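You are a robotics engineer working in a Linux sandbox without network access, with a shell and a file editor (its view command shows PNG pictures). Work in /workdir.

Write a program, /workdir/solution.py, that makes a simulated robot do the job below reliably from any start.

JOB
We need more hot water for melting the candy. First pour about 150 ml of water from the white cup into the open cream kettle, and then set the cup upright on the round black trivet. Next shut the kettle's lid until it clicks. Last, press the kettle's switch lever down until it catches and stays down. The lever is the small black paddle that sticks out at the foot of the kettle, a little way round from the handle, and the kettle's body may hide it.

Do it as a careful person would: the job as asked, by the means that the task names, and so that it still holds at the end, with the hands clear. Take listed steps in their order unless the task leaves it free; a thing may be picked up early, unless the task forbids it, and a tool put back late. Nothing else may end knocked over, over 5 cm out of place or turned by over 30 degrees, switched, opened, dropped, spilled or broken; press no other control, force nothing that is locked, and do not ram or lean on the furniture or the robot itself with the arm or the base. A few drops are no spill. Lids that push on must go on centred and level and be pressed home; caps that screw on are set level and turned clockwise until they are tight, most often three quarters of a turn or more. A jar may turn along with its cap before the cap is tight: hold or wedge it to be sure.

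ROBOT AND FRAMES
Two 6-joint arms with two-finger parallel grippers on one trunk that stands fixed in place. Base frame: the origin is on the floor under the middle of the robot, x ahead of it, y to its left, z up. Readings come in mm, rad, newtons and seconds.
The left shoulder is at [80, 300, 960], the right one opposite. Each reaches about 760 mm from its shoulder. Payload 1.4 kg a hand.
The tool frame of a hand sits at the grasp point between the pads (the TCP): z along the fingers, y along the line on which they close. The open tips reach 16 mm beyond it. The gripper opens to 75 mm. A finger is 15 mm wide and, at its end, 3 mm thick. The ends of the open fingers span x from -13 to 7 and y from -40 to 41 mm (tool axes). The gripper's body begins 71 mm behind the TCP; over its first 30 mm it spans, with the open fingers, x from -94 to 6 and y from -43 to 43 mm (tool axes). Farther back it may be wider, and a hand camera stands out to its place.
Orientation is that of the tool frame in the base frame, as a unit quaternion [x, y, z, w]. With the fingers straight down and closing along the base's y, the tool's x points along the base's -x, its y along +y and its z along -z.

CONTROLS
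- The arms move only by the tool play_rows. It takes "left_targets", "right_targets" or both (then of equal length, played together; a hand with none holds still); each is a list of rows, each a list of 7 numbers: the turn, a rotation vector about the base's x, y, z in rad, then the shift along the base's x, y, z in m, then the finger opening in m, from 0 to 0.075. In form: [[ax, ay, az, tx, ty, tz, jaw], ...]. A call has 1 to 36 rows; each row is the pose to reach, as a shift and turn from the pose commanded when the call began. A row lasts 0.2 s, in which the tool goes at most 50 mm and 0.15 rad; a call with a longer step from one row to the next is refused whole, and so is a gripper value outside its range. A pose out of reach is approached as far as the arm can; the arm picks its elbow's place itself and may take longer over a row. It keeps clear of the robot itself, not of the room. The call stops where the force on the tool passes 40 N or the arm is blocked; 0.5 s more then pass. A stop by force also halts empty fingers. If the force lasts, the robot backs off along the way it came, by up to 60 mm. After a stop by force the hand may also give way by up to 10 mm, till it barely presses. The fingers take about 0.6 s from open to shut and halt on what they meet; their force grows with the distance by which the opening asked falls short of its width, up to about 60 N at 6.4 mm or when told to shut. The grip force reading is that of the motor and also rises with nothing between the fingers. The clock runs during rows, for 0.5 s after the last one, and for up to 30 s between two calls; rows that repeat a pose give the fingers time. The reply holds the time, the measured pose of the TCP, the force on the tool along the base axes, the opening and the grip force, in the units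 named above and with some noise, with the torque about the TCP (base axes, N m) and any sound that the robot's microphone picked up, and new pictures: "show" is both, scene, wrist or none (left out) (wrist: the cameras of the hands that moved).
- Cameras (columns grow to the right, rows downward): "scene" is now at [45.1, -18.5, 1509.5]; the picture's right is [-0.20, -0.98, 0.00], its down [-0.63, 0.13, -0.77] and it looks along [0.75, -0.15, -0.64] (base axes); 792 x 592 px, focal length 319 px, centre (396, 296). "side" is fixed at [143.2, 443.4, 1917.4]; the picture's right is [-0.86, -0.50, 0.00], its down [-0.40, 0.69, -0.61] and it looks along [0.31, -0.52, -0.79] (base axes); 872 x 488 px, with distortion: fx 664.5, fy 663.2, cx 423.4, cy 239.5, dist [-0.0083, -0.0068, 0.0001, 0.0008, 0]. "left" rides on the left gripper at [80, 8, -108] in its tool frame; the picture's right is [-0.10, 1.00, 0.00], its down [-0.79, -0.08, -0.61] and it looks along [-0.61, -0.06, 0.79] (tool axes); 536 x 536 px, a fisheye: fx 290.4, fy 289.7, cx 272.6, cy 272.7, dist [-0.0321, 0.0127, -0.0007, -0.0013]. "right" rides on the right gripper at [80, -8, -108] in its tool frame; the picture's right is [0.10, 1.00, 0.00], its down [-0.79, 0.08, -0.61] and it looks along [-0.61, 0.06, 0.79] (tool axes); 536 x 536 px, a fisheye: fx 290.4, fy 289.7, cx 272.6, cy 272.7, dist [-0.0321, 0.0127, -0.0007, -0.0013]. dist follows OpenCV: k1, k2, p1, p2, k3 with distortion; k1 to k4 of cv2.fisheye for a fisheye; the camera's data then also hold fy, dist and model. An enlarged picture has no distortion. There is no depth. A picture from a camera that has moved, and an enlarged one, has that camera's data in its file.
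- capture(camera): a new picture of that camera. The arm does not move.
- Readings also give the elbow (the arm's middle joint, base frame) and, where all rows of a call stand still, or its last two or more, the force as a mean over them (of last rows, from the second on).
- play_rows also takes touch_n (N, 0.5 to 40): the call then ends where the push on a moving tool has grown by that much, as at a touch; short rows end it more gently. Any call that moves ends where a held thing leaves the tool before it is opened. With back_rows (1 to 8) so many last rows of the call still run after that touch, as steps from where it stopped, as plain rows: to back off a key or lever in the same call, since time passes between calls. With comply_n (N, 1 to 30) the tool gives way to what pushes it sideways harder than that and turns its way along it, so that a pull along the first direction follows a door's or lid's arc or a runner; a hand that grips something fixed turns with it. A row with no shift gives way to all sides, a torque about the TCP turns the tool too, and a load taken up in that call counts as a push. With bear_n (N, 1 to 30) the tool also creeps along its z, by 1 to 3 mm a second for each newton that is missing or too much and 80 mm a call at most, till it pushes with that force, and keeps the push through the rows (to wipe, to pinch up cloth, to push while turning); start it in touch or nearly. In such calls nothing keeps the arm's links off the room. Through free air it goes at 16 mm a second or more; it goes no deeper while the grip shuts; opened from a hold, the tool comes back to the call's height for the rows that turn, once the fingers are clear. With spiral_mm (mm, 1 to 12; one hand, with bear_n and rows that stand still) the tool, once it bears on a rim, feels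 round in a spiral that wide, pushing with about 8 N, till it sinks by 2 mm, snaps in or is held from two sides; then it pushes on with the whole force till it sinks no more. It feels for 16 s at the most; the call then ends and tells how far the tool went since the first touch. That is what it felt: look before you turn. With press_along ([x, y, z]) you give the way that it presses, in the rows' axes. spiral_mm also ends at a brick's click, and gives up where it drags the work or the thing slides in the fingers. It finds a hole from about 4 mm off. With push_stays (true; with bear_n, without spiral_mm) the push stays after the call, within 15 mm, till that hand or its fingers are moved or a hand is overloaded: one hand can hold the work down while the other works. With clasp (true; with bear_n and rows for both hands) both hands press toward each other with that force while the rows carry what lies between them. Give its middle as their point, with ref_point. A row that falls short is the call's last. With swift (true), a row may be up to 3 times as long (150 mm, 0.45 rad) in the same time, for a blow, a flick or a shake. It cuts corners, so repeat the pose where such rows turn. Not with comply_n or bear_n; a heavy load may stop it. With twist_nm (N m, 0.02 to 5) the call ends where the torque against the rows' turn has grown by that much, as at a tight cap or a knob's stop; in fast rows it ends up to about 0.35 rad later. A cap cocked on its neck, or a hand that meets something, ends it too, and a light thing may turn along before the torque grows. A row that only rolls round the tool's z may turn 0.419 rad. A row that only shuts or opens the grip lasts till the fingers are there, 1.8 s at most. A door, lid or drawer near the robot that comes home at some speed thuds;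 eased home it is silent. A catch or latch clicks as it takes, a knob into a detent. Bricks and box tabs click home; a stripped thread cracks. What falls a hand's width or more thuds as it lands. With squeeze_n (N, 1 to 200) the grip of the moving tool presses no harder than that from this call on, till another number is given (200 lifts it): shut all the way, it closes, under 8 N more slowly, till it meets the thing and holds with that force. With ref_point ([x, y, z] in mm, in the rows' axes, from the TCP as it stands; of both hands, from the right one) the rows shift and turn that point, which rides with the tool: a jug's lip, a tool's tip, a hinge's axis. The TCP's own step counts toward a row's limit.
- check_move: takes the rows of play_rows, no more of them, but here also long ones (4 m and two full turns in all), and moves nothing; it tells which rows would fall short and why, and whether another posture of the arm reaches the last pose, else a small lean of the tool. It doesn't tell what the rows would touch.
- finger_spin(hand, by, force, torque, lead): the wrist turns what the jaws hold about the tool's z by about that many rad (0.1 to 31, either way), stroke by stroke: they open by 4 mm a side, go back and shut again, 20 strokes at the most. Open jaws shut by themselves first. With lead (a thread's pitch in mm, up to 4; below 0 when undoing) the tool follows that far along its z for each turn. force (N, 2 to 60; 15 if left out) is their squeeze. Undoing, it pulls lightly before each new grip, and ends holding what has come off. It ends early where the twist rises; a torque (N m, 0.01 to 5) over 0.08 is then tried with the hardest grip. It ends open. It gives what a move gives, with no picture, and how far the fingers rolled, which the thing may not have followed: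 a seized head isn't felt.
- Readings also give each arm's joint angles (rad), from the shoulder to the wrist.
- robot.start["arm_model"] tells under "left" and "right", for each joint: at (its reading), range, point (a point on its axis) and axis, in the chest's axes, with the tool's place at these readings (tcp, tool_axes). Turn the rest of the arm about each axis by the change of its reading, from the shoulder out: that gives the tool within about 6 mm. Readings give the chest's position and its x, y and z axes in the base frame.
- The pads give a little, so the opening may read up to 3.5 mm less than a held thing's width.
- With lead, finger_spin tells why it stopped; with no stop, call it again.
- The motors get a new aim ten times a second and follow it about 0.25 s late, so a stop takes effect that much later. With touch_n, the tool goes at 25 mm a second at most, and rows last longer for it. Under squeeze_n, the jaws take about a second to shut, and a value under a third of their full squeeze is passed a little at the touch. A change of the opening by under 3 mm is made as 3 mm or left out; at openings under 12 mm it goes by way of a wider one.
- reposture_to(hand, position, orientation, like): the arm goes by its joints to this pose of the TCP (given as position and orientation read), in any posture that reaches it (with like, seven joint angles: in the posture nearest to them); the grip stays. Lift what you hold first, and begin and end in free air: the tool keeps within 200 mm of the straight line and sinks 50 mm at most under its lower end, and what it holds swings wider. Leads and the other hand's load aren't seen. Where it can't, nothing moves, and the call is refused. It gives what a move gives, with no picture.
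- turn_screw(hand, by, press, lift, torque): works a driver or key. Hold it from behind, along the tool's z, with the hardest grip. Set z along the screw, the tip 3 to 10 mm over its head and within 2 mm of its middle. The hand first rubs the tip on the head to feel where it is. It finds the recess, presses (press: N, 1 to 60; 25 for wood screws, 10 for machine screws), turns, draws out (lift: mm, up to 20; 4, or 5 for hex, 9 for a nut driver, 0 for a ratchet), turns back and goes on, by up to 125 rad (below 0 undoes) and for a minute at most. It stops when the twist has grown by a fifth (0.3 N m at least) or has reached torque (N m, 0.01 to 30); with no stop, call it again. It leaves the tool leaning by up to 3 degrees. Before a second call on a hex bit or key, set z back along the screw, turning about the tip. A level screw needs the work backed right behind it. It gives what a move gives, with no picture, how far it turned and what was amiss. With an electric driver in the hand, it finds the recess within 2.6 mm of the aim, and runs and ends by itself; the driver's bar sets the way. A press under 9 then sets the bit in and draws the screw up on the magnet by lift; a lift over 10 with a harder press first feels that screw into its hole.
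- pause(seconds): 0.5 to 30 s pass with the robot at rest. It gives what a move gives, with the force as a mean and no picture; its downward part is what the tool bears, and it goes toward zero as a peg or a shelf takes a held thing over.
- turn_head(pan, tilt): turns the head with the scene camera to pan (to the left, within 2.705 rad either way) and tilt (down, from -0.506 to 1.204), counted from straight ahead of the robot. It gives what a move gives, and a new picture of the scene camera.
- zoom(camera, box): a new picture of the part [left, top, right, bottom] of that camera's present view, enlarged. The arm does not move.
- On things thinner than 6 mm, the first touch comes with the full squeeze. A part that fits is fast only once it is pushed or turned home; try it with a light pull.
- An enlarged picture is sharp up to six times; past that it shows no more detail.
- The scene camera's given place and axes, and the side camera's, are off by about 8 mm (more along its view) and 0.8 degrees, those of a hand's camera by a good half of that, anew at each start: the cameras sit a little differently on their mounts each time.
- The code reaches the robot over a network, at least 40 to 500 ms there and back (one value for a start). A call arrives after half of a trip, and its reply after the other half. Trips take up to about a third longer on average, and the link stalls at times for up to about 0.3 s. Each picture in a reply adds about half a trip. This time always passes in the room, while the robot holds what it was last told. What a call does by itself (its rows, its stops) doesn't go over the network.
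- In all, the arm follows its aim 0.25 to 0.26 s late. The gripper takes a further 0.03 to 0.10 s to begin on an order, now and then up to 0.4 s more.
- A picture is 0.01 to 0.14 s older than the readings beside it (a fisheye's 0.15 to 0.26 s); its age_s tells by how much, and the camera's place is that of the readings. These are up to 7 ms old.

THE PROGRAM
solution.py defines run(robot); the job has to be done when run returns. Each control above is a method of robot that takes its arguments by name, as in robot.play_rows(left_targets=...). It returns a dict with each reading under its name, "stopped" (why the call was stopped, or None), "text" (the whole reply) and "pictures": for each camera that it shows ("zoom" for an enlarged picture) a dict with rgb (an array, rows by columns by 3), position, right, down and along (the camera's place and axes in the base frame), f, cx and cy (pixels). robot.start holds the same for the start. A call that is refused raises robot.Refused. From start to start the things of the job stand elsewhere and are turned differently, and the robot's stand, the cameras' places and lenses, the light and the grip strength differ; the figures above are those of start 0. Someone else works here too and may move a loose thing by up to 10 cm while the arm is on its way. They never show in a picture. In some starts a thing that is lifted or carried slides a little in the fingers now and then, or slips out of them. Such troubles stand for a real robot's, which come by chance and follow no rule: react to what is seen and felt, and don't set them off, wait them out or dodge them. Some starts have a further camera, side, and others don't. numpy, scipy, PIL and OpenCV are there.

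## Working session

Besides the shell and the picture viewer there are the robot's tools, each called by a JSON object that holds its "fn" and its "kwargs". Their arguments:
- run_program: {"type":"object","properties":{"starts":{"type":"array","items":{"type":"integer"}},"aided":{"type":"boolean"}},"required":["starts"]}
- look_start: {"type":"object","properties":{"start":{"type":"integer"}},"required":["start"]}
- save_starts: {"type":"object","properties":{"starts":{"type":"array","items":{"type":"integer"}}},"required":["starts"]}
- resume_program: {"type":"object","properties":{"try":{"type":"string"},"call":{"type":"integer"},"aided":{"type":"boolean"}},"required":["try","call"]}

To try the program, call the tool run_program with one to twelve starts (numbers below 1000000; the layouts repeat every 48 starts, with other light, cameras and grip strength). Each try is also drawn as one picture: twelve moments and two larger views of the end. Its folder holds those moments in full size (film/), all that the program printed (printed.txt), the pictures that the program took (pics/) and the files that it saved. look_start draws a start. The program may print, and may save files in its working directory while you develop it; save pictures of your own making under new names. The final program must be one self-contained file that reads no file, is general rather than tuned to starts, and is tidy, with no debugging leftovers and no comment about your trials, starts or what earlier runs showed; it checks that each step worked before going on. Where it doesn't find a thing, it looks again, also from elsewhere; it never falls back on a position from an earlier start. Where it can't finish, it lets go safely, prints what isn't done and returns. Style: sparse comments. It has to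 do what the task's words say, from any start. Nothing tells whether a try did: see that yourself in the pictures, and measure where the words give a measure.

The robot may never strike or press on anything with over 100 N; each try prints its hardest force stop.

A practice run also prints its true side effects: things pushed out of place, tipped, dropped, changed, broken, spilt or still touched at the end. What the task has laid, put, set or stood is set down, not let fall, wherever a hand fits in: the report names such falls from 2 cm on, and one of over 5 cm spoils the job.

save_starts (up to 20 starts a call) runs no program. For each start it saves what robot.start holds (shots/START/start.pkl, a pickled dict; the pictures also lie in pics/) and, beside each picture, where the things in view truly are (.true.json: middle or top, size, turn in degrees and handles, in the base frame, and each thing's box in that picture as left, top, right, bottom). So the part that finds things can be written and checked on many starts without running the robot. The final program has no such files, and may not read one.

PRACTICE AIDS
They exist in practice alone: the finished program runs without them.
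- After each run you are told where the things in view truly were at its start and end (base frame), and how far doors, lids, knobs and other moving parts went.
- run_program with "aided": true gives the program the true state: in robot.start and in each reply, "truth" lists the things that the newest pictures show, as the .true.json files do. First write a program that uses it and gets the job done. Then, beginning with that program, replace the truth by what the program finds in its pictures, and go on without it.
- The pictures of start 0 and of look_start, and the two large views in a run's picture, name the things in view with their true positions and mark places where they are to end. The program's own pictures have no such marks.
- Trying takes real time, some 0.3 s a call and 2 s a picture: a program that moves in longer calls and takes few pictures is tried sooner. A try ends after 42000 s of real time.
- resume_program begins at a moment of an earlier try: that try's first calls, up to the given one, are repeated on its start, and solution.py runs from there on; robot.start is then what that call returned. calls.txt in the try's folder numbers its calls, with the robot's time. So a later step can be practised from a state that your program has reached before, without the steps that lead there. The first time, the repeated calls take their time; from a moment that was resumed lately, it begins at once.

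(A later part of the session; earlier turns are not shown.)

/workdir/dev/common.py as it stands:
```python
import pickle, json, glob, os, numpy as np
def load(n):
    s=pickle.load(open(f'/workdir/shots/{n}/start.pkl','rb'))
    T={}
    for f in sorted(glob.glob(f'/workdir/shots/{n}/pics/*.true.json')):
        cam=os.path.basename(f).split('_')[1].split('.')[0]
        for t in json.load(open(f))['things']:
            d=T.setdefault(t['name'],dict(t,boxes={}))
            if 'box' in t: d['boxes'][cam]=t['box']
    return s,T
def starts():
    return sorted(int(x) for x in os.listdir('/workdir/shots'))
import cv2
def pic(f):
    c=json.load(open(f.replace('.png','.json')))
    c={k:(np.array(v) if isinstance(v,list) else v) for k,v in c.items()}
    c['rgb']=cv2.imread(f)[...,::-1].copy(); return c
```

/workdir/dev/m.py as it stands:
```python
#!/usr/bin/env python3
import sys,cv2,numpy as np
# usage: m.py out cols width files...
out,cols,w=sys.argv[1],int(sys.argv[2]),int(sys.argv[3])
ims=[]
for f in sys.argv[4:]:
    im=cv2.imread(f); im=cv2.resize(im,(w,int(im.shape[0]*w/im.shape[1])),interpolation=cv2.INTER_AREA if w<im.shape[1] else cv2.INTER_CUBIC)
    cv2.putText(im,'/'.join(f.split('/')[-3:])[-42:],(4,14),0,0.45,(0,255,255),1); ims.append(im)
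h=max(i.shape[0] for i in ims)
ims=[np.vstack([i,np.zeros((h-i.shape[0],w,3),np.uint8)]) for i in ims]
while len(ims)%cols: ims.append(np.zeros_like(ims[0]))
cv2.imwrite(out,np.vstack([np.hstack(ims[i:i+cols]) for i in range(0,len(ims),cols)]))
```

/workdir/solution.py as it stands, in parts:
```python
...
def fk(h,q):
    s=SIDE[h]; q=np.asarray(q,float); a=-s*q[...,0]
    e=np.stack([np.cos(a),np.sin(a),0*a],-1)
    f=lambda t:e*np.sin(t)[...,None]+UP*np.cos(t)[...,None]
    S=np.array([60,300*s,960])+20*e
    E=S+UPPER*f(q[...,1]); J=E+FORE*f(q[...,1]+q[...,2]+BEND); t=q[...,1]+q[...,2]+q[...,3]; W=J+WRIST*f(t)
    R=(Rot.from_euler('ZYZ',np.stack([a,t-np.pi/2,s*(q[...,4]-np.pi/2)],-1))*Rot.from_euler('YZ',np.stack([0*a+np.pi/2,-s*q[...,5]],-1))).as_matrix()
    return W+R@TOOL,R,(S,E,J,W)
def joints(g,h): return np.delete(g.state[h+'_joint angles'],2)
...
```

```bash
mkdir -p /workdir/src; cd /workdir/src; cat > a_geo.py <<'E'
"""Pour 150 ml from the cup into the kettle, stand the cup on the trivet, shut the lid, switch on.

Lengths are in mm, joint angles in rad and all other angles in degrees.
"""
import cv2
import numpy as np
from scipy import ndimage
from scipy.optimize import least_squares
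from scipy.spatial.transform import Rotation

AHEAD, LEFT, UP = np.eye(3)


class Trouble(Exception):
    """A step cannot be finished."""


# ---------------------------------------------------------------- geometry

def norm(v):
    return np.linalg.norm(v, axis=-1)


def unit(v):
    return np.asarray(v, float) / norm(v)[..., None]


def wrap(angle):
    return (angle + 180) % 360 - 180


def turn(axis, angle):
    vec = np.radians(angle)[..., None] * unit(axis)
    return Rotation.from_rotvec(vec.reshape(-1, 3)).as_matrix().reshape(vec.shape + (3,))


def heading(angle):
    a = np.radians(angle)
    return np.stack([np.cos(a), np.sin(a), 0 * a], -1)


def bearing(v):
    return np.degrees(np.arctan2(v[..., 1], v[..., 0]))


def tilt_of(axes):
    return np.degrees(np.arccos(np.clip(axes[..., 2, 2], -1, 1)))


def placed(origin, axes, points):
    return origin[..., None, :] + points @ np.swapaxes(axes, -1, -2)


def tool_axes(head, dip, roll=0.0):
    """Fingers along a heading and dipped; at roll 0 the camera is beneath them."""
    return turn(UP, head) @ turn(LEFT, 90 + dip) @ turn(UP, roll)


# ---------------------------------------------------------------- arms

SIDE = {"left": 1, "right": -1}
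UPPER_ARM, FOREARM, WRIST = 264.0, 252.2, 73.8
ELBOW_OFFSET = -0.24013
TOOL = np.array([43.6, 0, 166.3])
LOW = np.array([-2.58, -1.536, 0.035, -1.536, 0.035, -2.059])
HIGH = np.array([3.02, 2.059, 3.054, 1.536, 3.107, 2.059])
STIFFNESS = np.array([80, 80, 80, 10, 10, 10]) * 1000.0  # N mm / rad
FRICTION = np.array([3, 7, 8, 8, 5, 5]) / 1000  # rad by which a joint trails


def shoulder(hand):
    return np.array([60.0, 300 * SIDE[hand], 960])


def joints_for(hand, position, axes):
    """Joint angles for tool poses, and how far upper arm and forearm must span for them."""
    side = SIDE[hand]
    wrist = position - axes @ TOOL - shoulder(hand)
    pan = np.arctan2(wrist[..., 1], wrist[..., 0])
    cos, sin = np.cos(pan)[..., None], np.sin(pan)[..., None]
    out = axes[..., 0, :] * cos + axes[..., 1, :] * sin
    across = axes[..., 1, :] * cos - axes[..., 0, :] * sin
    up = axes[..., 2, :]
    dip = np.arctan2(-up[..., 2], out[..., 2])
    swing = np.arcsin(np.clip(across[..., 2], -1, 1))
    far = norm(wrist[..., :2]) - 20 - WRIST * np.cos(dip)
    high = wrist[..., 2] + WRIST * np.sin(dip)
    span = np.hypot(far, high)
    bend = np.arccos(np.clip((span**2 - UPPER_ARM**2 - FOREARM**2) / (2 * UPPER_ARM * FOREARM), -1, 1))
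    lift = np.arctan2(far, high) - np.arctan2(FOREARM * np.sin(bend), UPPER_ARM + FOREARM * np.cos(bend))
    elbow = bend - ELBOW_OFFSET
    x_along = out[..., 0] * np.cos(dip) - up[..., 0] * np.sin(dip)
    x_below = -out[..., 0] * np.sin(dip) - up[..., 0] * np.cos(dip)
    roll = np.arctan2(across[..., 0] * np.cos(swing) - x_along * np.sin(swing), x_below)
    pitch = dip + np.pi / 2 - lift - elbow
    return np.stack([-side * pan, lift, elbow, pitch, np.pi / 2 + side * swing, -side * roll], -1), span


def links(hand, q):
    """Places of the shoulder, the elbow and the two wrist joints."""
    out = heading(np.degrees(-SIDE[hand] * q[..., 0]))
    leans = np.cumsum(q[..., 1:4], -1) + [0, ELBOW_OFFSET, 0]
    chain = [shoulder(hand) + 20 * out]
    for k, length in enumerate((UPPER_ARM, FOREARM, WRIST)):
        lean = leans[..., k, None]
        chain.append(chain[-1] + length * (out * np.sin(lean) + UP * np.cos(lean)))
    return chain


def tool_pose(hand, q):
    side, a = SIDE[hand], np.degrees(q)
    axes = (turn(UP, -side * a[..., 0]) @ turn(LEFT, a[..., 1:4].sum(-1))
            @ turn(AHEAD, side * (90 - a[..., 4])) @ turn(UP, -side * a[..., 5]))
    return links(hand, q)[-1] + axes @ TOOL, axes


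def jacobian(hand, q, point):
    """Shift of a point of the tool for each joint, in mm / rad."""
    position, axes = tool_pose(hand, q[..., None, :] + 1e-4 * np.eye(7)[:, 1:])
    at = position + axes @ point
    return (at[..., 1:, :] - at[..., :1, :]) / 1e-4


def joint_room(q):
    return np.minimum(q - LOW, HIGH - q).min(-1)


def densify(path, step=0.03):
    parts = [np.linspace(a, b, int(abs(b - a).max() / step) + 2)[1:] for a, b in zip(path, path[1:])]
    return np.vstack([path[0]] + parts)
E
cat > b_arm.py <<'E'


class Arm:
    """Moves one soft arm along joint paths, making up for its sag and friction."""

    def __init__(self, rig, hand):
        self.rig, self.hand = rig, hand
        self.aim = self.q
        self.jaw = self.opening
        self.bias = np.zeros(6)
        self.drag = np.zeros(6)
        self.force, self.force_at = np.zeros(3), np.zeros(3)

    @property
    def pose(self):
        state = self.rig.state
        return (np.array(state[self.hand + "_position"], float),
                Rotation.from_quat(state[self.hand + "_orientation"]).as_matrix())

    @property
    def q(self):
        return joints_for(self.hand, *self.pose)[0]

    @property
    def opening(self):
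        return self.rig.state[self.hand + "_opening"]

    def give(self, q, force):
        return (jacobian(self.hand, q, self.force_at) @ force[..., None])[..., 0] / STIFFNESS

    def timed(self, path, speed, spin):
        path = densify(path)
        position, axes = tool_pose(self.hand, path)
        angles = Rotation.from_matrix(axes[1:] @ np.swapaxes(axes[:-1], 1, 2)).magnitude()
        times = np.max([norm(np.diff(position, axis=0)) / speed, np.degrees(angles) / spin,
                        abs(np.diff(path, axis=0)).max(1) / 0.5], axis=0)
        times = np.r_[0, np.cumsum(times + 1e-9)]
        count = int(times[-1] / 0.2 + min(2.0, np.sqrt(times[-1] / 0.2))) + 1
        pace = np.minimum(3, np.minimum(np.arange(count) + 1, count - np.arange(count)))
        at = np.cumsum(pace) / pace.sum() * times[-1]
        return np.stack([np.interp(at, times, column) for column in path.T], 1)

    def follow(self, path, speed=150, spin=28, jaw=None, force=None, lead=0, rest=0, free=True):
        """Runs through joint angles. The force that the tool bears changes over `lead` rows first."""
        start = self.q
        rows = self.timed([start, *path], speed, spin)
        rows = np.vstack([np.tile(start, (lead, 1)), rows, np.tile(rows[-1], (rest, 1))])
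        share = np.minimum(1, (np.arange(len(rows)) + 1) / (lead or len(rows) - rest))[:, None]
        forces = self.force + share * (0 if force is None else force - self.force)
        aims = rows - self.give(rows, forces) + self.bias
        for k, step in enumerate(np.diff(np.vstack([start, rows]), axis=0)):
            self.drag = np.clip(self.drag + step / FRICTION, -1, 1)
            aims[k] += FRICTION * self.drag
        self.force = forces[-1]
        done = self.play(aims, jaw)
        if done and free:
            self.bias = self.aim - self.q + self.give(self.q, self.force) - FRICTION * self.drag
        return done

    def grip(self, jaw, rows=4):
        return self.play(np.tile(self.aim, (rows, 1)), jaw)

    def play(self, aims, jaw=None):
        self.jaw = self.jaw if jaw is None else jaw
        aims = np.clip(aims, np.maximum(LOW, [-9, -9, 0.1 - ELBOW_OFFSET, -9, -9, -9]) + 0.02, HIGH - 0.02)
        aims = np.vstack([self.aim, aims])
        position, axes = tool_pose(self.hand, aims)
        angles = Rotation.from_matrix(axes[1:] @ np.swapaxes(axes[:-1], 1, 2)).magnitude()
        splits = np.maximum(norm(np.diff(position, axis=0)) / 45, angles / 0.135).astype(int) + 2
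        aims = np.vstack([np.linspace(a, b, n)[1:] for a, b, n in zip(aims, aims[1:], splits)])
        for part in np.array_split(aims, (len(aims) + 35) // 36):
            origin, frame = tool_pose(self.hand, self.aim)
            position, axes = tool_pose(self.hand, part)
            rows = np.c_[Rotation.from_matrix(axes @ frame.T).as_rotvec(), (position - origin) / 1000,
                         np.full(len(part), np.clip(self.jaw, 0, 75) / 1000)]
            reply = self.rig.call("play_rows", **{self.hand + "_targets": rows.tolist()})
            if reply["stopped"] or "out of reach" in reply["text"]:
                self.aim = self.q
                return False
            self.aim = part[-1]
        return True
E
cat > x_rig.py <<'E'


import pickle
np.set_printoptions(precision=1, suppress=True, linewidth=170)
def project(c,X):
    d=np.asarray(X,float)-c['position']
    x,y,z=d@c['right'],d@c['down'],d@c['along']
    return np.stack([c['cx']+c['f']*x/z,c['cy']+c.get('fy',c['f'])*y/z],-1)
class Rig:
    def __init__(s, robot):
        s.robot=robot; s.state=dict(robot.start); s.cams=dict(robot.start['pictures']); s.log=[]
        s.truth={t['name']:t for t in robot.start.get('truth',[])}
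    def call(s,name,**kw):
        r=getattr(s.robot,name)(**kw); s.state.update(r); s.cams.update(r.get('pictures',{}))
        s.truth.update({t['name']:t for t in r.get('truth') or []})
        s.log.append(dict({k:v for k,v in s.state.items() if k not in('pictures','arm_model')},call=name))
        if r.get('stopped') or 'out of reach' in r['text']: print('!!',r.get('stopped'),len(s.log))
        return r
    def zoom(s,cam,X,half):
        c=s.cams[cam]; u,v=project(c,X); H,W=c['rgb'].shape[:2]
        h=max(half*c['f']/((X-c['position'])@c['along']),H/12); w=h*W/H
        u=np.clip(u,w,W-w); v=np.clip(v,h,H-h)
        return s.call('zoom',camera=cam,box=[int(u-w),int(v-h),int(u+w),int(v+h)])['pictures']['zoom']
def pinchc(al,L,s):
    a=np.radians(al); R=tool_axes(90.*s,al)
    chord=L*np.cos(a)+9*np.sin(a); r=(np.sqrt(39.8**2-chord**2/4)+43.5)/2
    return np.array([r,-s*chord/2,0])-R@[7,0,12-L],R
E
cat > x1.py <<'E'
def run(robot):
    g=Rig(robot); h='right'; arm=Arm(g,h); J=lambda p,R:joints_for(h,np.array(p,float),R)[0]
    c=np.array(g.truth['white cup']['centre']); c[2]=1005
    gp,G=pinchc(35.,40,1); C=turn(UP,-65.); p,R=c+C@gp,C@G
    def say(tag,want=None):
        a,A=arm.pose; t=g.truth['white cup']
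        print(tag,g.state['clock'],'err',None if want is None else a-tool_pose(h,want)[0],'tilt %.1f'%tilt_of(A@G.T),t['tilt'],'open',arm.opening,'in tool',np.round((np.array(t['centre'])-a)@A))
    g.zoom('scene',c,60)
    arm.follow([J([270,-300,1000],tool_axes(0.,70.)),J(p+UP*70,R)],jaw=30)
    arm.follow([J(p+UP*35+R[:,1]*4,R)]); arm.follow([J(p+R[:,1]*4,R)],speed=40); say('down',J(p+R[:,1]*4,R))
    arm.follow([J(p,R)],jaw=0,rest=5,free=False); say('shut')
    arm.force_at=G.T@(np.array([0,0,-55.])-gp)
    arm.follow([J(p+UP*50,R)],force=-4.7*UP,lead=4,speed=50); say('lift',J(p+UP*50,R))
    def pour(th):
        phi=180.; beta=np.interp(th,[44,76],[255,237]); C=turn(UP,phi)@turn(LEFT,float(th))@turn(UP,-beta)
        lip=np.array([500,-160,np.interp(th,[44,76],[1185,1150])]); O=lip-C@heading(beta)*42
        return J(O+C@gp,C@G),O
    def weigh(q):
        out=[]
        for s in(1,-1,1,-1):
            d=np.array([0,-1,-1,2.5,0,0])*.012*s
            arm.follow([q+d],speed=10,spin=1.5,rest=1,free=False)
            out.append((np.delete(g.state[h+'_joint angles'],2)-arm.aim)[1:4]*STIFFNESS[1:4]/-jacobian(h,arm.q,arm.force_at)[1:4,2])
        out=np.array(out)*102; print('   weigh',out[:2].mean(0),out[2:].mean(0))
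    q0,O=pour(28); arm.follow([q0],spin=15,speed=100); say('at',q0); arm.follow([q0]); say('at',q0); weigh(q0); g.zoom('scene',O,70); g.call('capture',camera='right')
    for th in(46,54,62,68,73,78,100):
        q,O1=pour(th); arm.follow([pour(t)[0] for t in np.linspace(28,th,6)],spin=10); say('tilt%d'%th,q); g.zoom('scene',O1,70); g.call('capture',camera='right')
        g.call('pause',seconds=4); say('    held',q); g.zoom('scene',O1,70)
        arm.follow([pour(t)[0] for t in np.linspace(th,28,6)],spin=15); arm.follow([q0]); weigh(q0); g.zoom('scene',O,70)
    pickle.dump(g.log,open('log.pkl','wb'))
E
cat a_geo.py b_arm.py x_rig.py x1.py > ../solution.py; cd ../dev; python3 -c "
import sys; sys.path.insert(0,'..')
import solution as S, kin, numpy as np
print(kin.BEND)
for h in('left','right'):
  q=np.array([.3,.2,1.4,.3,1.2,.5]); p,R,_=kin.fk(h,q); a,A=S.tool_pose(h,q); print(p-a,abs(R-A).max(),S.joints_for(h,a,A))
"
```

```text
-0.24012977530834556
[ 0. -0. -0.] 3.3306690738754696e-16 (array([0.3, 0.2, 1.4, 0.3, 1.2, 0.5]), np.float64(431.84881731405625))
[ 0.  0. -0.] 3.3306690738754696e-16 (array([0.3, 0.2, 1.4, 0.3, 1.2, 0.5]), np.float64(431.84881731405625))
```

{"fn": "run_program", "kwargs": {"starts": [4], "aided": true}}

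```text
start 4: the program ran to its end; ended at 211 s after 100 calls; force stops 0; side effects: white cup tipped; spilled 198 ml or g; white cup is still touched; something was spilt; picture: runs/014_start4/film.png
truly, at the start (base frame, mm): white cup middle [425.0, -117.0, 958.0], turned -120.0 degrees; kettle middle [600.0, 130.0, 1024.0], turned 110.0 degrees; trivet middle [622.0, -289.0, 919.0], turned -66.0 degrees; kettle lid middle [592.0, 150.0, 1182.0], turned to 82.0 degrees (shut 0.0, open 82.0); kettle switch middle [683.0, 185.0, 948.0], turned to 0.0 degrees (shut 0.0, open 14.0); oven temperature dial middle [365.0, 403.0, 816.0], turned to -0.0 degrees (shut 0.0, open 260.0); hob four zone key middle [472.0, 443.0, 916.0], slid to -0.0 (shut 0.0, open 2.0); hob three zone key middle [472.0, 483.0, 916.0], slid to -0.0 (shut 0.0, open 2.0); hob two zone key middle [472.0, 523.0, 916.0], slid to -0.0 (shut 0.0, open 2.0); hob one zone key middle [472.0, 563.0, 916.0], slid to -0.0 (shut 0.0, open 2.0); kettle base middle [611.0, 100.0, 921.0], turned -71.0 degrees; hob plus key middle [472.0, 623.0, 916.0], slid to -0.0 (shut 0.0, open 2.0); hob minus key middle [472.0, 663.0, 916.0], slid to -0.0 (shut 0.0, open 2.0); hob power key middle [472.0, 703.0, 916.0], slid to -0.0 (shut 0.0, open 2.0)
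truly, at the end (base frame, mm): white cup middle [576.0, -154.0, 1159.0], turned -133.0 degrees; kettle middle [600.0, 130.0, 1024.0], turned 110.0 degrees; trivet middle [622.0, -289.0, 919.0], turned -66.0 degrees; kettle lid middle [592.0, 150.0, 1182.0], turned to 81.9 degrees (shut 0.0, open 82.0); kettle switch middle [683.0, 185.0, 948.0], turned to 0.0 degrees (shut 0.0, open 14.0); oven temperature dial middle [365.0, 403.0, 816.0], turned to -0.0 degrees (shut 0.0, open 260.0); hob four zone key middle [472.0, 443.0, 916.0], slid to -0.0 (shut 0.0, open 2.0); hob three zone key middle [472.0, 483.0, 916.0], slid to -0.0 (shut 0.0, open 2.0); hob two zone key middle [472.0, 523.0, 916.0], slid to -0.0 (shut 0.0, open 2.0); hob one zone key middle [472.0, 563.0, 916.0], slid to -0.0 (shut 0.0, open 2.0); sponge middle [790.0, -320.0, 926.0]; kettle base middle [611.0, 100.0, 921.0], turned -71.0 degrees; hob plus key middle [472.0, 623.0, 916.0], slid to -0.0 (shut 0.0, open 2.0); dish soap middle [898.0, -320.0, 1022.0], turned -90.0 degrees; hob minus key middle [472.0, 663.0, 916.0], slid to -0.0 (shut 0.0, open 2.0); hob power key middle [472.0, 703.0, 916.0], slid to -0.0 (shut 0.0, open 2.0)
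truly, parts that move: kettle lid turns from 0 (shut) to 82 (open) degrees: 82 at the start, 81.9 to 82 on the way, 81.9 at the end; kettle switch turns from 0 (shut) to 14 (open) degrees: 0 at the start, 0 to 0 on the way, 0 at the end; oven temperature dial turns from 0 (shut) to 260 (open) degrees: -0 at the start, -0 to -0 on the way, -0 at the end; hob four zone key slides from 0 (shut) to 2 (open) mm: -0 at the start, -0 to -0 on the way, -0 at the end; hob three zone key slides from 0 (shut) to 2 (open) mm: -0 at the start, -0 to -0 on the way, -0 at the end; hob two zone key slides from 0 (shut) to 2 (open) mm: -0 at the start, -0 to -0 on the way, -0 at the end; hob one zone key slides from 0 (shut) to 2 (open) mm: -0 at the start, -0 to -0 on the way, -0 at the end; hob plus key slides from 0 (shut) to 2 (open) mm: -0 at the start, -0 to -0 on the way, -0 at the end
down 7.5 err [0.2 0.3 0.1] tilt 0.1 0 open 30.3 in tool [35. 35. 14.]
shut 9.4 err None tilt 0.3 1 open 13.8 in tool [34. 35. 13.]
lift 12.4 err [ 0.8 -0.2 -2.6] tilt 0.1 9 open 8.5 in tool [33. 36. 24.]
at 15.7 err [-1.8  0.4  4. ] tilt 28.4 37 open 8.5 in tool [37. 42. 24.]
at 16.6 err [-0.6  0.5  3.8] tilt 28.5 37 open 8.5 in tool [37. 42. 24.]
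   weigh [421.4 481.6 468.4] [478.1 440.5 479.2]
tilt46 29.6 err [ 2.9 -1.3 -4.5] tilt 45.4 53 open 8.5 in tool [40. 44. 23.]
    held 34.8 err [ 2.7 -0.2 -4.3] tilt 45.4 54 open 8.5 in tool [40. 44. 22.]
   weigh [477.9 392.  445.7] [464.  416.7 423.9]
tilt54 51.7 err [ 1.7 -1.5 -0.6] tilt 53.9 62 open 8.5 in tool [40. 45. 22.]
    held 57.0 err [ 1.7 -1.5 -0.6] tilt 53.9 62 open 8.3 in tool [40. 45. 22.]
   weigh [265.9 359.9 372. ] [391.8 318.6 391.2]
tilt62 76.0 err [ 1.  -0.4 -0.8] tilt 62.1 70 open 8.3 in tool [39. 46. 22.]
    held 81.2 err [ 1.  -0.4 -0.8] tilt 62.1 70 open 8.3 in tool [39. 46. 22.]
   weigh [349.8 297.  341.1] [335.2 338.8 328.5]
tilt68 101.5 err [-0.4 -1.2  2.6] tilt 68.5 78 open 8.0 in tool [39. 47. 22.]
    held 106.7 err [-0.3 -1.9  2.7] tilt 68.6 78 open 8.0 in tool [38. 47. 23.]
   weigh [293.  283.6 305.2] [343.3 227.1 304.9]
tilt73 128.0 err [ 1.4 -0.2  2.1] tilt 73.0 82 open 8.0 in tool [37. 49. 22.]
    held 133.2 err [ 1.4 -0.2  2.1] tilt 73.0 82 open 7.8 in tool [37. 49. 22.]
   weigh [341.7 215.6 304.3] [268.  345.4 268.1]
tilt78 155.1 err [ 1.4 -1.2  0.5] tilt 78.2 87 open 7.8 in tool [37. 50. 22.]
    held 160.3 err [ 1.4 -1.2  0.5] tilt 78.2 87 open 7.8 in tool [37. 50. 22.]
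   weigh [261.2 196.8 289.2] [298.3 247.  276.8]
tilt100 185.7 err [  66.1    6.8 -101.4] tilt 71.6 80 open 7.8 in tool [36. 49. 23.]
    held 190.9 err [  66.1    6.7 -101.5] tilt 71.6 80 open 7.8 in tool [36. 49. 23.]
   weigh [313.2 200.8 290.6] [313.6 260.1 273.8]
```

```bash
cd /workdir; ls runs/014_start4/pics | grep png | tr '\n' ' '; P=runs/014_start4/pics; Z=($(ls $P/*zoom.png)); python3 dev/m.py v/a.png 4 480 ${Z[0]} ${Z[1]} ${Z[2]} ${Z[3]} ${Z[4]} ${Z[8]} ${Z[9]} ${Z[10]} ${Z[11]} ${Z[12]} ${Z[13]} ${Z[19]}
```

```text
000_left.png 000_right.png 000_scene.png 000_side.png 001_zoom.png 017_zoom.png 018_right.png 021_zoom.png 022_right.png 025_zoom.png 034_zoom.png 036_zoom.png 037_right.png 040_zoom.png 049_zoom.png 052_zoom.png 053_right.png 056_zoom.png 065_zoom.png 068_zoom.png 069_right.png 071_zoom.png 081_zoom.png 083_zoom.png 085_right.png 087_zoom.png 096_zoom.png 099_zoom.png 100_right.png 102_zoom.png 111_zoom.png 115_zoom.png 116_right.png 118_zoom.png 128_zoom.png 
```

View /workdir/v/a.png

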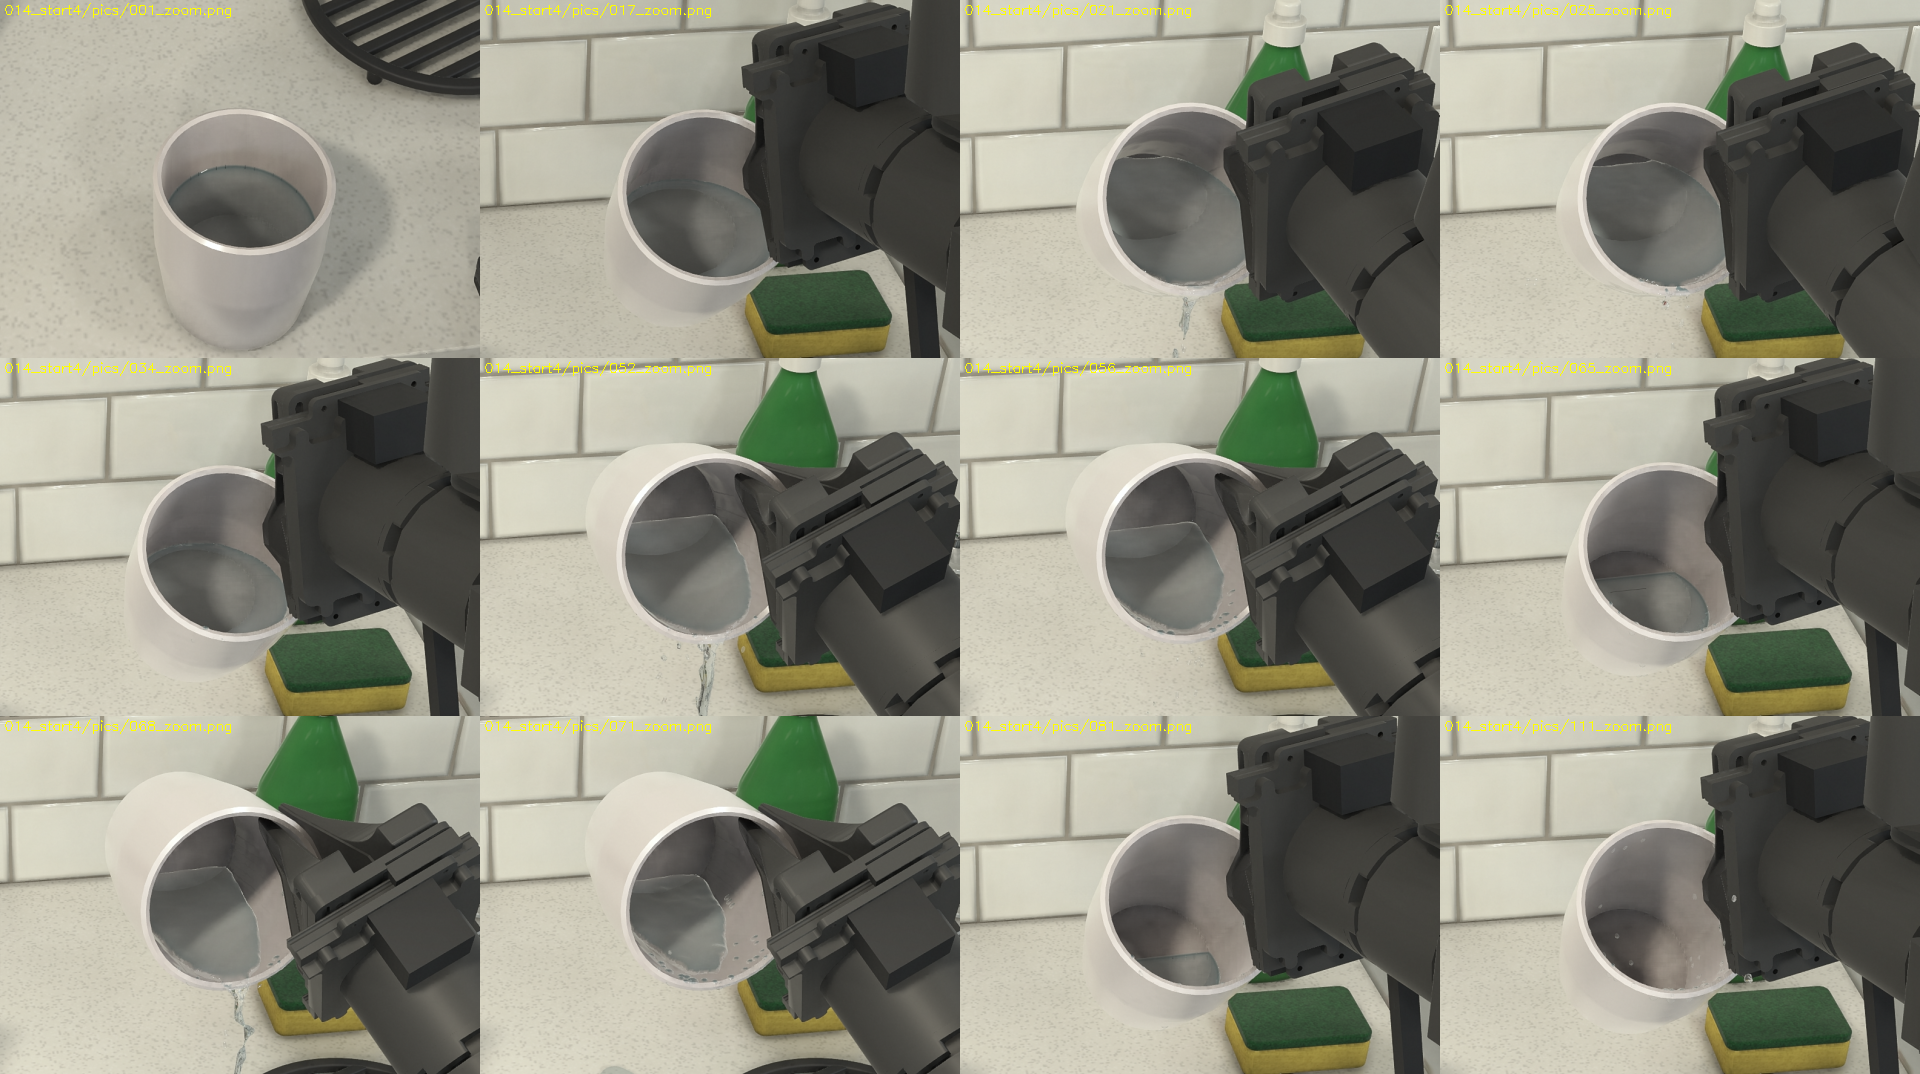

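```bash
cd /workdir; P=runs/014_start4/pics; python3 dev/m.py v/a.png 4 420 $P/018_right.png $P/022_right.png $P/053_right.png runs/014_start4/film/$(ls runs/014_start4/film | sed -n 8p); ls runs/014_start4/film; python3 -c "
import pickle
L=pickle.load(open('runs/014_start4/log.pkl','rb'))
seen=set()
for i,r in enumerate(L):
    for l in r['text'].split('\n'):
        if not l.startswith(('left_','right_','chest','clock','head')) and 'allow a turn' not in l and l[:25] not in seen: print(i,l[:200]); seen.add(l[:25])
print([t for t in L[52]['truth'] if t['name']=='white cup'])
"
```

```text
00_0s.png
01_18s.png
02_30s.png
03_48s.png
04_68s.png
05_81s.png
06_102s.png
07_114s.png
08_138s.png
09_165s.png
10_186s.png
11_211s.png
0 5.98 times; it has an f, cx and cy of its own
13 taken
27 6.00 times; it has an f, cx and cy of its own
[{'name': 'white cup', 'centre': [567.0, -153.0, 1180.0], 'size': [88.0, 86.0, 95.0], 'yaw': -94.0, 'tilt': 78, 'foot_top_z': [1111.0, 1250.0]}]
```

View /workdir/v/a.png

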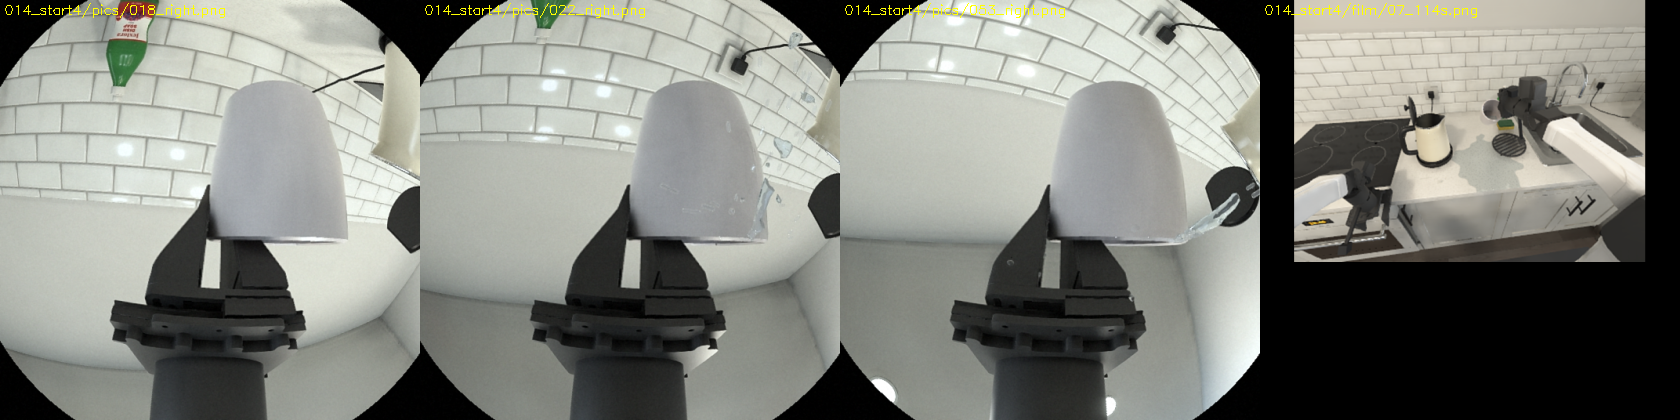

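```bash
cd /workdir/src; cat > c_world.py <<'E'


# ---------------------------------------------------------------- shapes

COUNTER = 910.0
CUP_HEIGHT, CUP_BORE, CUP_RADIUS = 95.0, 39.8, 43.5
KETTLE_TOP, KETTLE_MOUTH = 212.0, 55.0
HINGE, LID_OPEN = np.array([61.7, 0, 215]), 82.0
HANDLE = np.array([[60, 0, 195], [110, 0, 195], [129, 0, 175], [129, 0, 80], [115, 0, 62], [75, 0, 62.0]])
CUP_SHELL = np.array([[*(heading(a)[:2] * r), z, 0] for a in range(0, 360, 24)
                      for z, r in ((0, 44), (-25, 44), (-50, 44), (-72, 41), (-94, 36))])


def hand_balls(hand, jaw):
    """The hand as balls (x, y, z, radius) in the tool frame; the first four are the fingers' ends."""
    finger = [(2, 2, 10, 5), (0, 4, -3, 8), (-3, 7, -18, 11), (-18, 9, -28, 11), (-6, 11, -36, 13),
              (-8, 14, -55, 16), (-35, 14, -55, 16)]
    balls = [(x, s * (y + jaw / 2), z, r) for x, y, z, r in finger for s in (1, -1)]
    balls += [(x, y, -84, 19) for x in (-12, -44, -76) for y in (-30, 0, 30)]
    balls += [(-44, 0, z, 31) for z in (-120, -145, -168)] + [(-80, 0, -116, 22)]
    balls += [(x, y * SIDE[hand], z, r) for x, y, z, r in ((86, 8, -117, 19), (55, 6, -122, 9), (25, 4, -126, 9))]
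    return np.array(balls, float)


def arm_balls(hand, q, jaw):
    balls = hand_balls(hand, jaw)
    _, elbow, cuff, wrist = links(hand, q)
    along = [elbow + (cuff - elbow) * t for t in np.linspace(0, 1, 6)] + [(cuff + wrist) / 2]
    return (np.concatenate([placed(*tool_pose(hand, q), balls[:, :3]), np.stack(along, -2)], -2),
            np.r_[balls[:, 3], np.full(7, 42)])


def segment_gap(points, a, b):
    t = np.clip((points - a) @ (b - a) / ((b - a) @ (b - a)), 0, 1)
    return norm(points - a - t[..., None] * (b - a))


def corner_gap(a, b):
    return np.hypot(np.maximum(a, 0), np.maximum(b, 0)) + np.minimum(np.maximum(a, b), 0)


class Kettle:
    """Its frame stands on the counter, with x toward the handle."""

    def __init__(self, foot, yaw, lid=LID_OPEN):
        self.foot, self.yaw, self.lid = np.array(foot, float), float(yaw), lid
        self.axes = turn(UP, self.yaw)
        self.mouth = self.foot + KETTLE_TOP * UP

    def at(self, points):
        return self.foot + np.asarray(points) @ self.axes.T

    def on_lid(self, points, angle):
        return self.at(HINGE + np.asarray(points) @ turn(LEFT, angle).T)

    def gap(self, points, lid=None):
        p = (points - self.foot) @ self.axes
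        r, z = norm(p[..., :2]), p[..., 2]
        on_lid = (p - HINGE) @ turn(LEFT, self.lid if lid is None else lid)
        disc = np.maximum(np.hypot(on_lid[..., 0] + HINGE[0], on_lid[..., 1]) - 60, -108 - on_lid[..., 0])
        gaps = [corner_gap(r - np.interp(z, [25, KETTLE_TOP], [78, 60]), z - KETTLE_TOP - 1),
                corner_gap(r - 90, z - 23),
                segment_gap(p, np.array([-55, 0, 195]), np.array([-68, 0, 203])) - 11,
                corner_gap(disc, abs(on_lid[..., 2] - 1) - 6),
                norm(on_lid - [-74, 0, 19]) - 12]
        return np.min(gaps + [segment_gap(p, a, b) - 12 for a, b in zip(HANDLE, HANDLE[1:])], axis=0)
E
cat a_geo.py b_arm.py c_world.py > ../dev/S.py; cd ../dev; cat > t9.py <<'E'
from S import *
from common import *
from lib0 import project
ims=[]
for n,cam in((4,'scene'),(0,'side'),(4,'side'),(3,'side')):
    s,T=load(n); c=s['pictures'][cam]; im=cv2.resize(c['rgb'][...,::-1],None,fx=2,fy=2)
    for h in SIDE:
        q=np.delete(s[h+'_joint angles'],2); P,r=arm_balls(h,q,75)
        for p,rr in zip(P,r):
            z=(p-c['position'])@c['along']; u=project(c,p)*2
            cv2.circle(im,(int(u[0]),int(u[1])),int(2*rr*c['f']/z),(0,255,0),1)
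    ims.append(cv2.resize(im,(950,620)))
cv2.imwrite('../v/a.png',np.vstack([np.hstack(ims[:2]),np.hstack(ims[2:])]))
E
python3 t9.py
```

```text
(no output)
```

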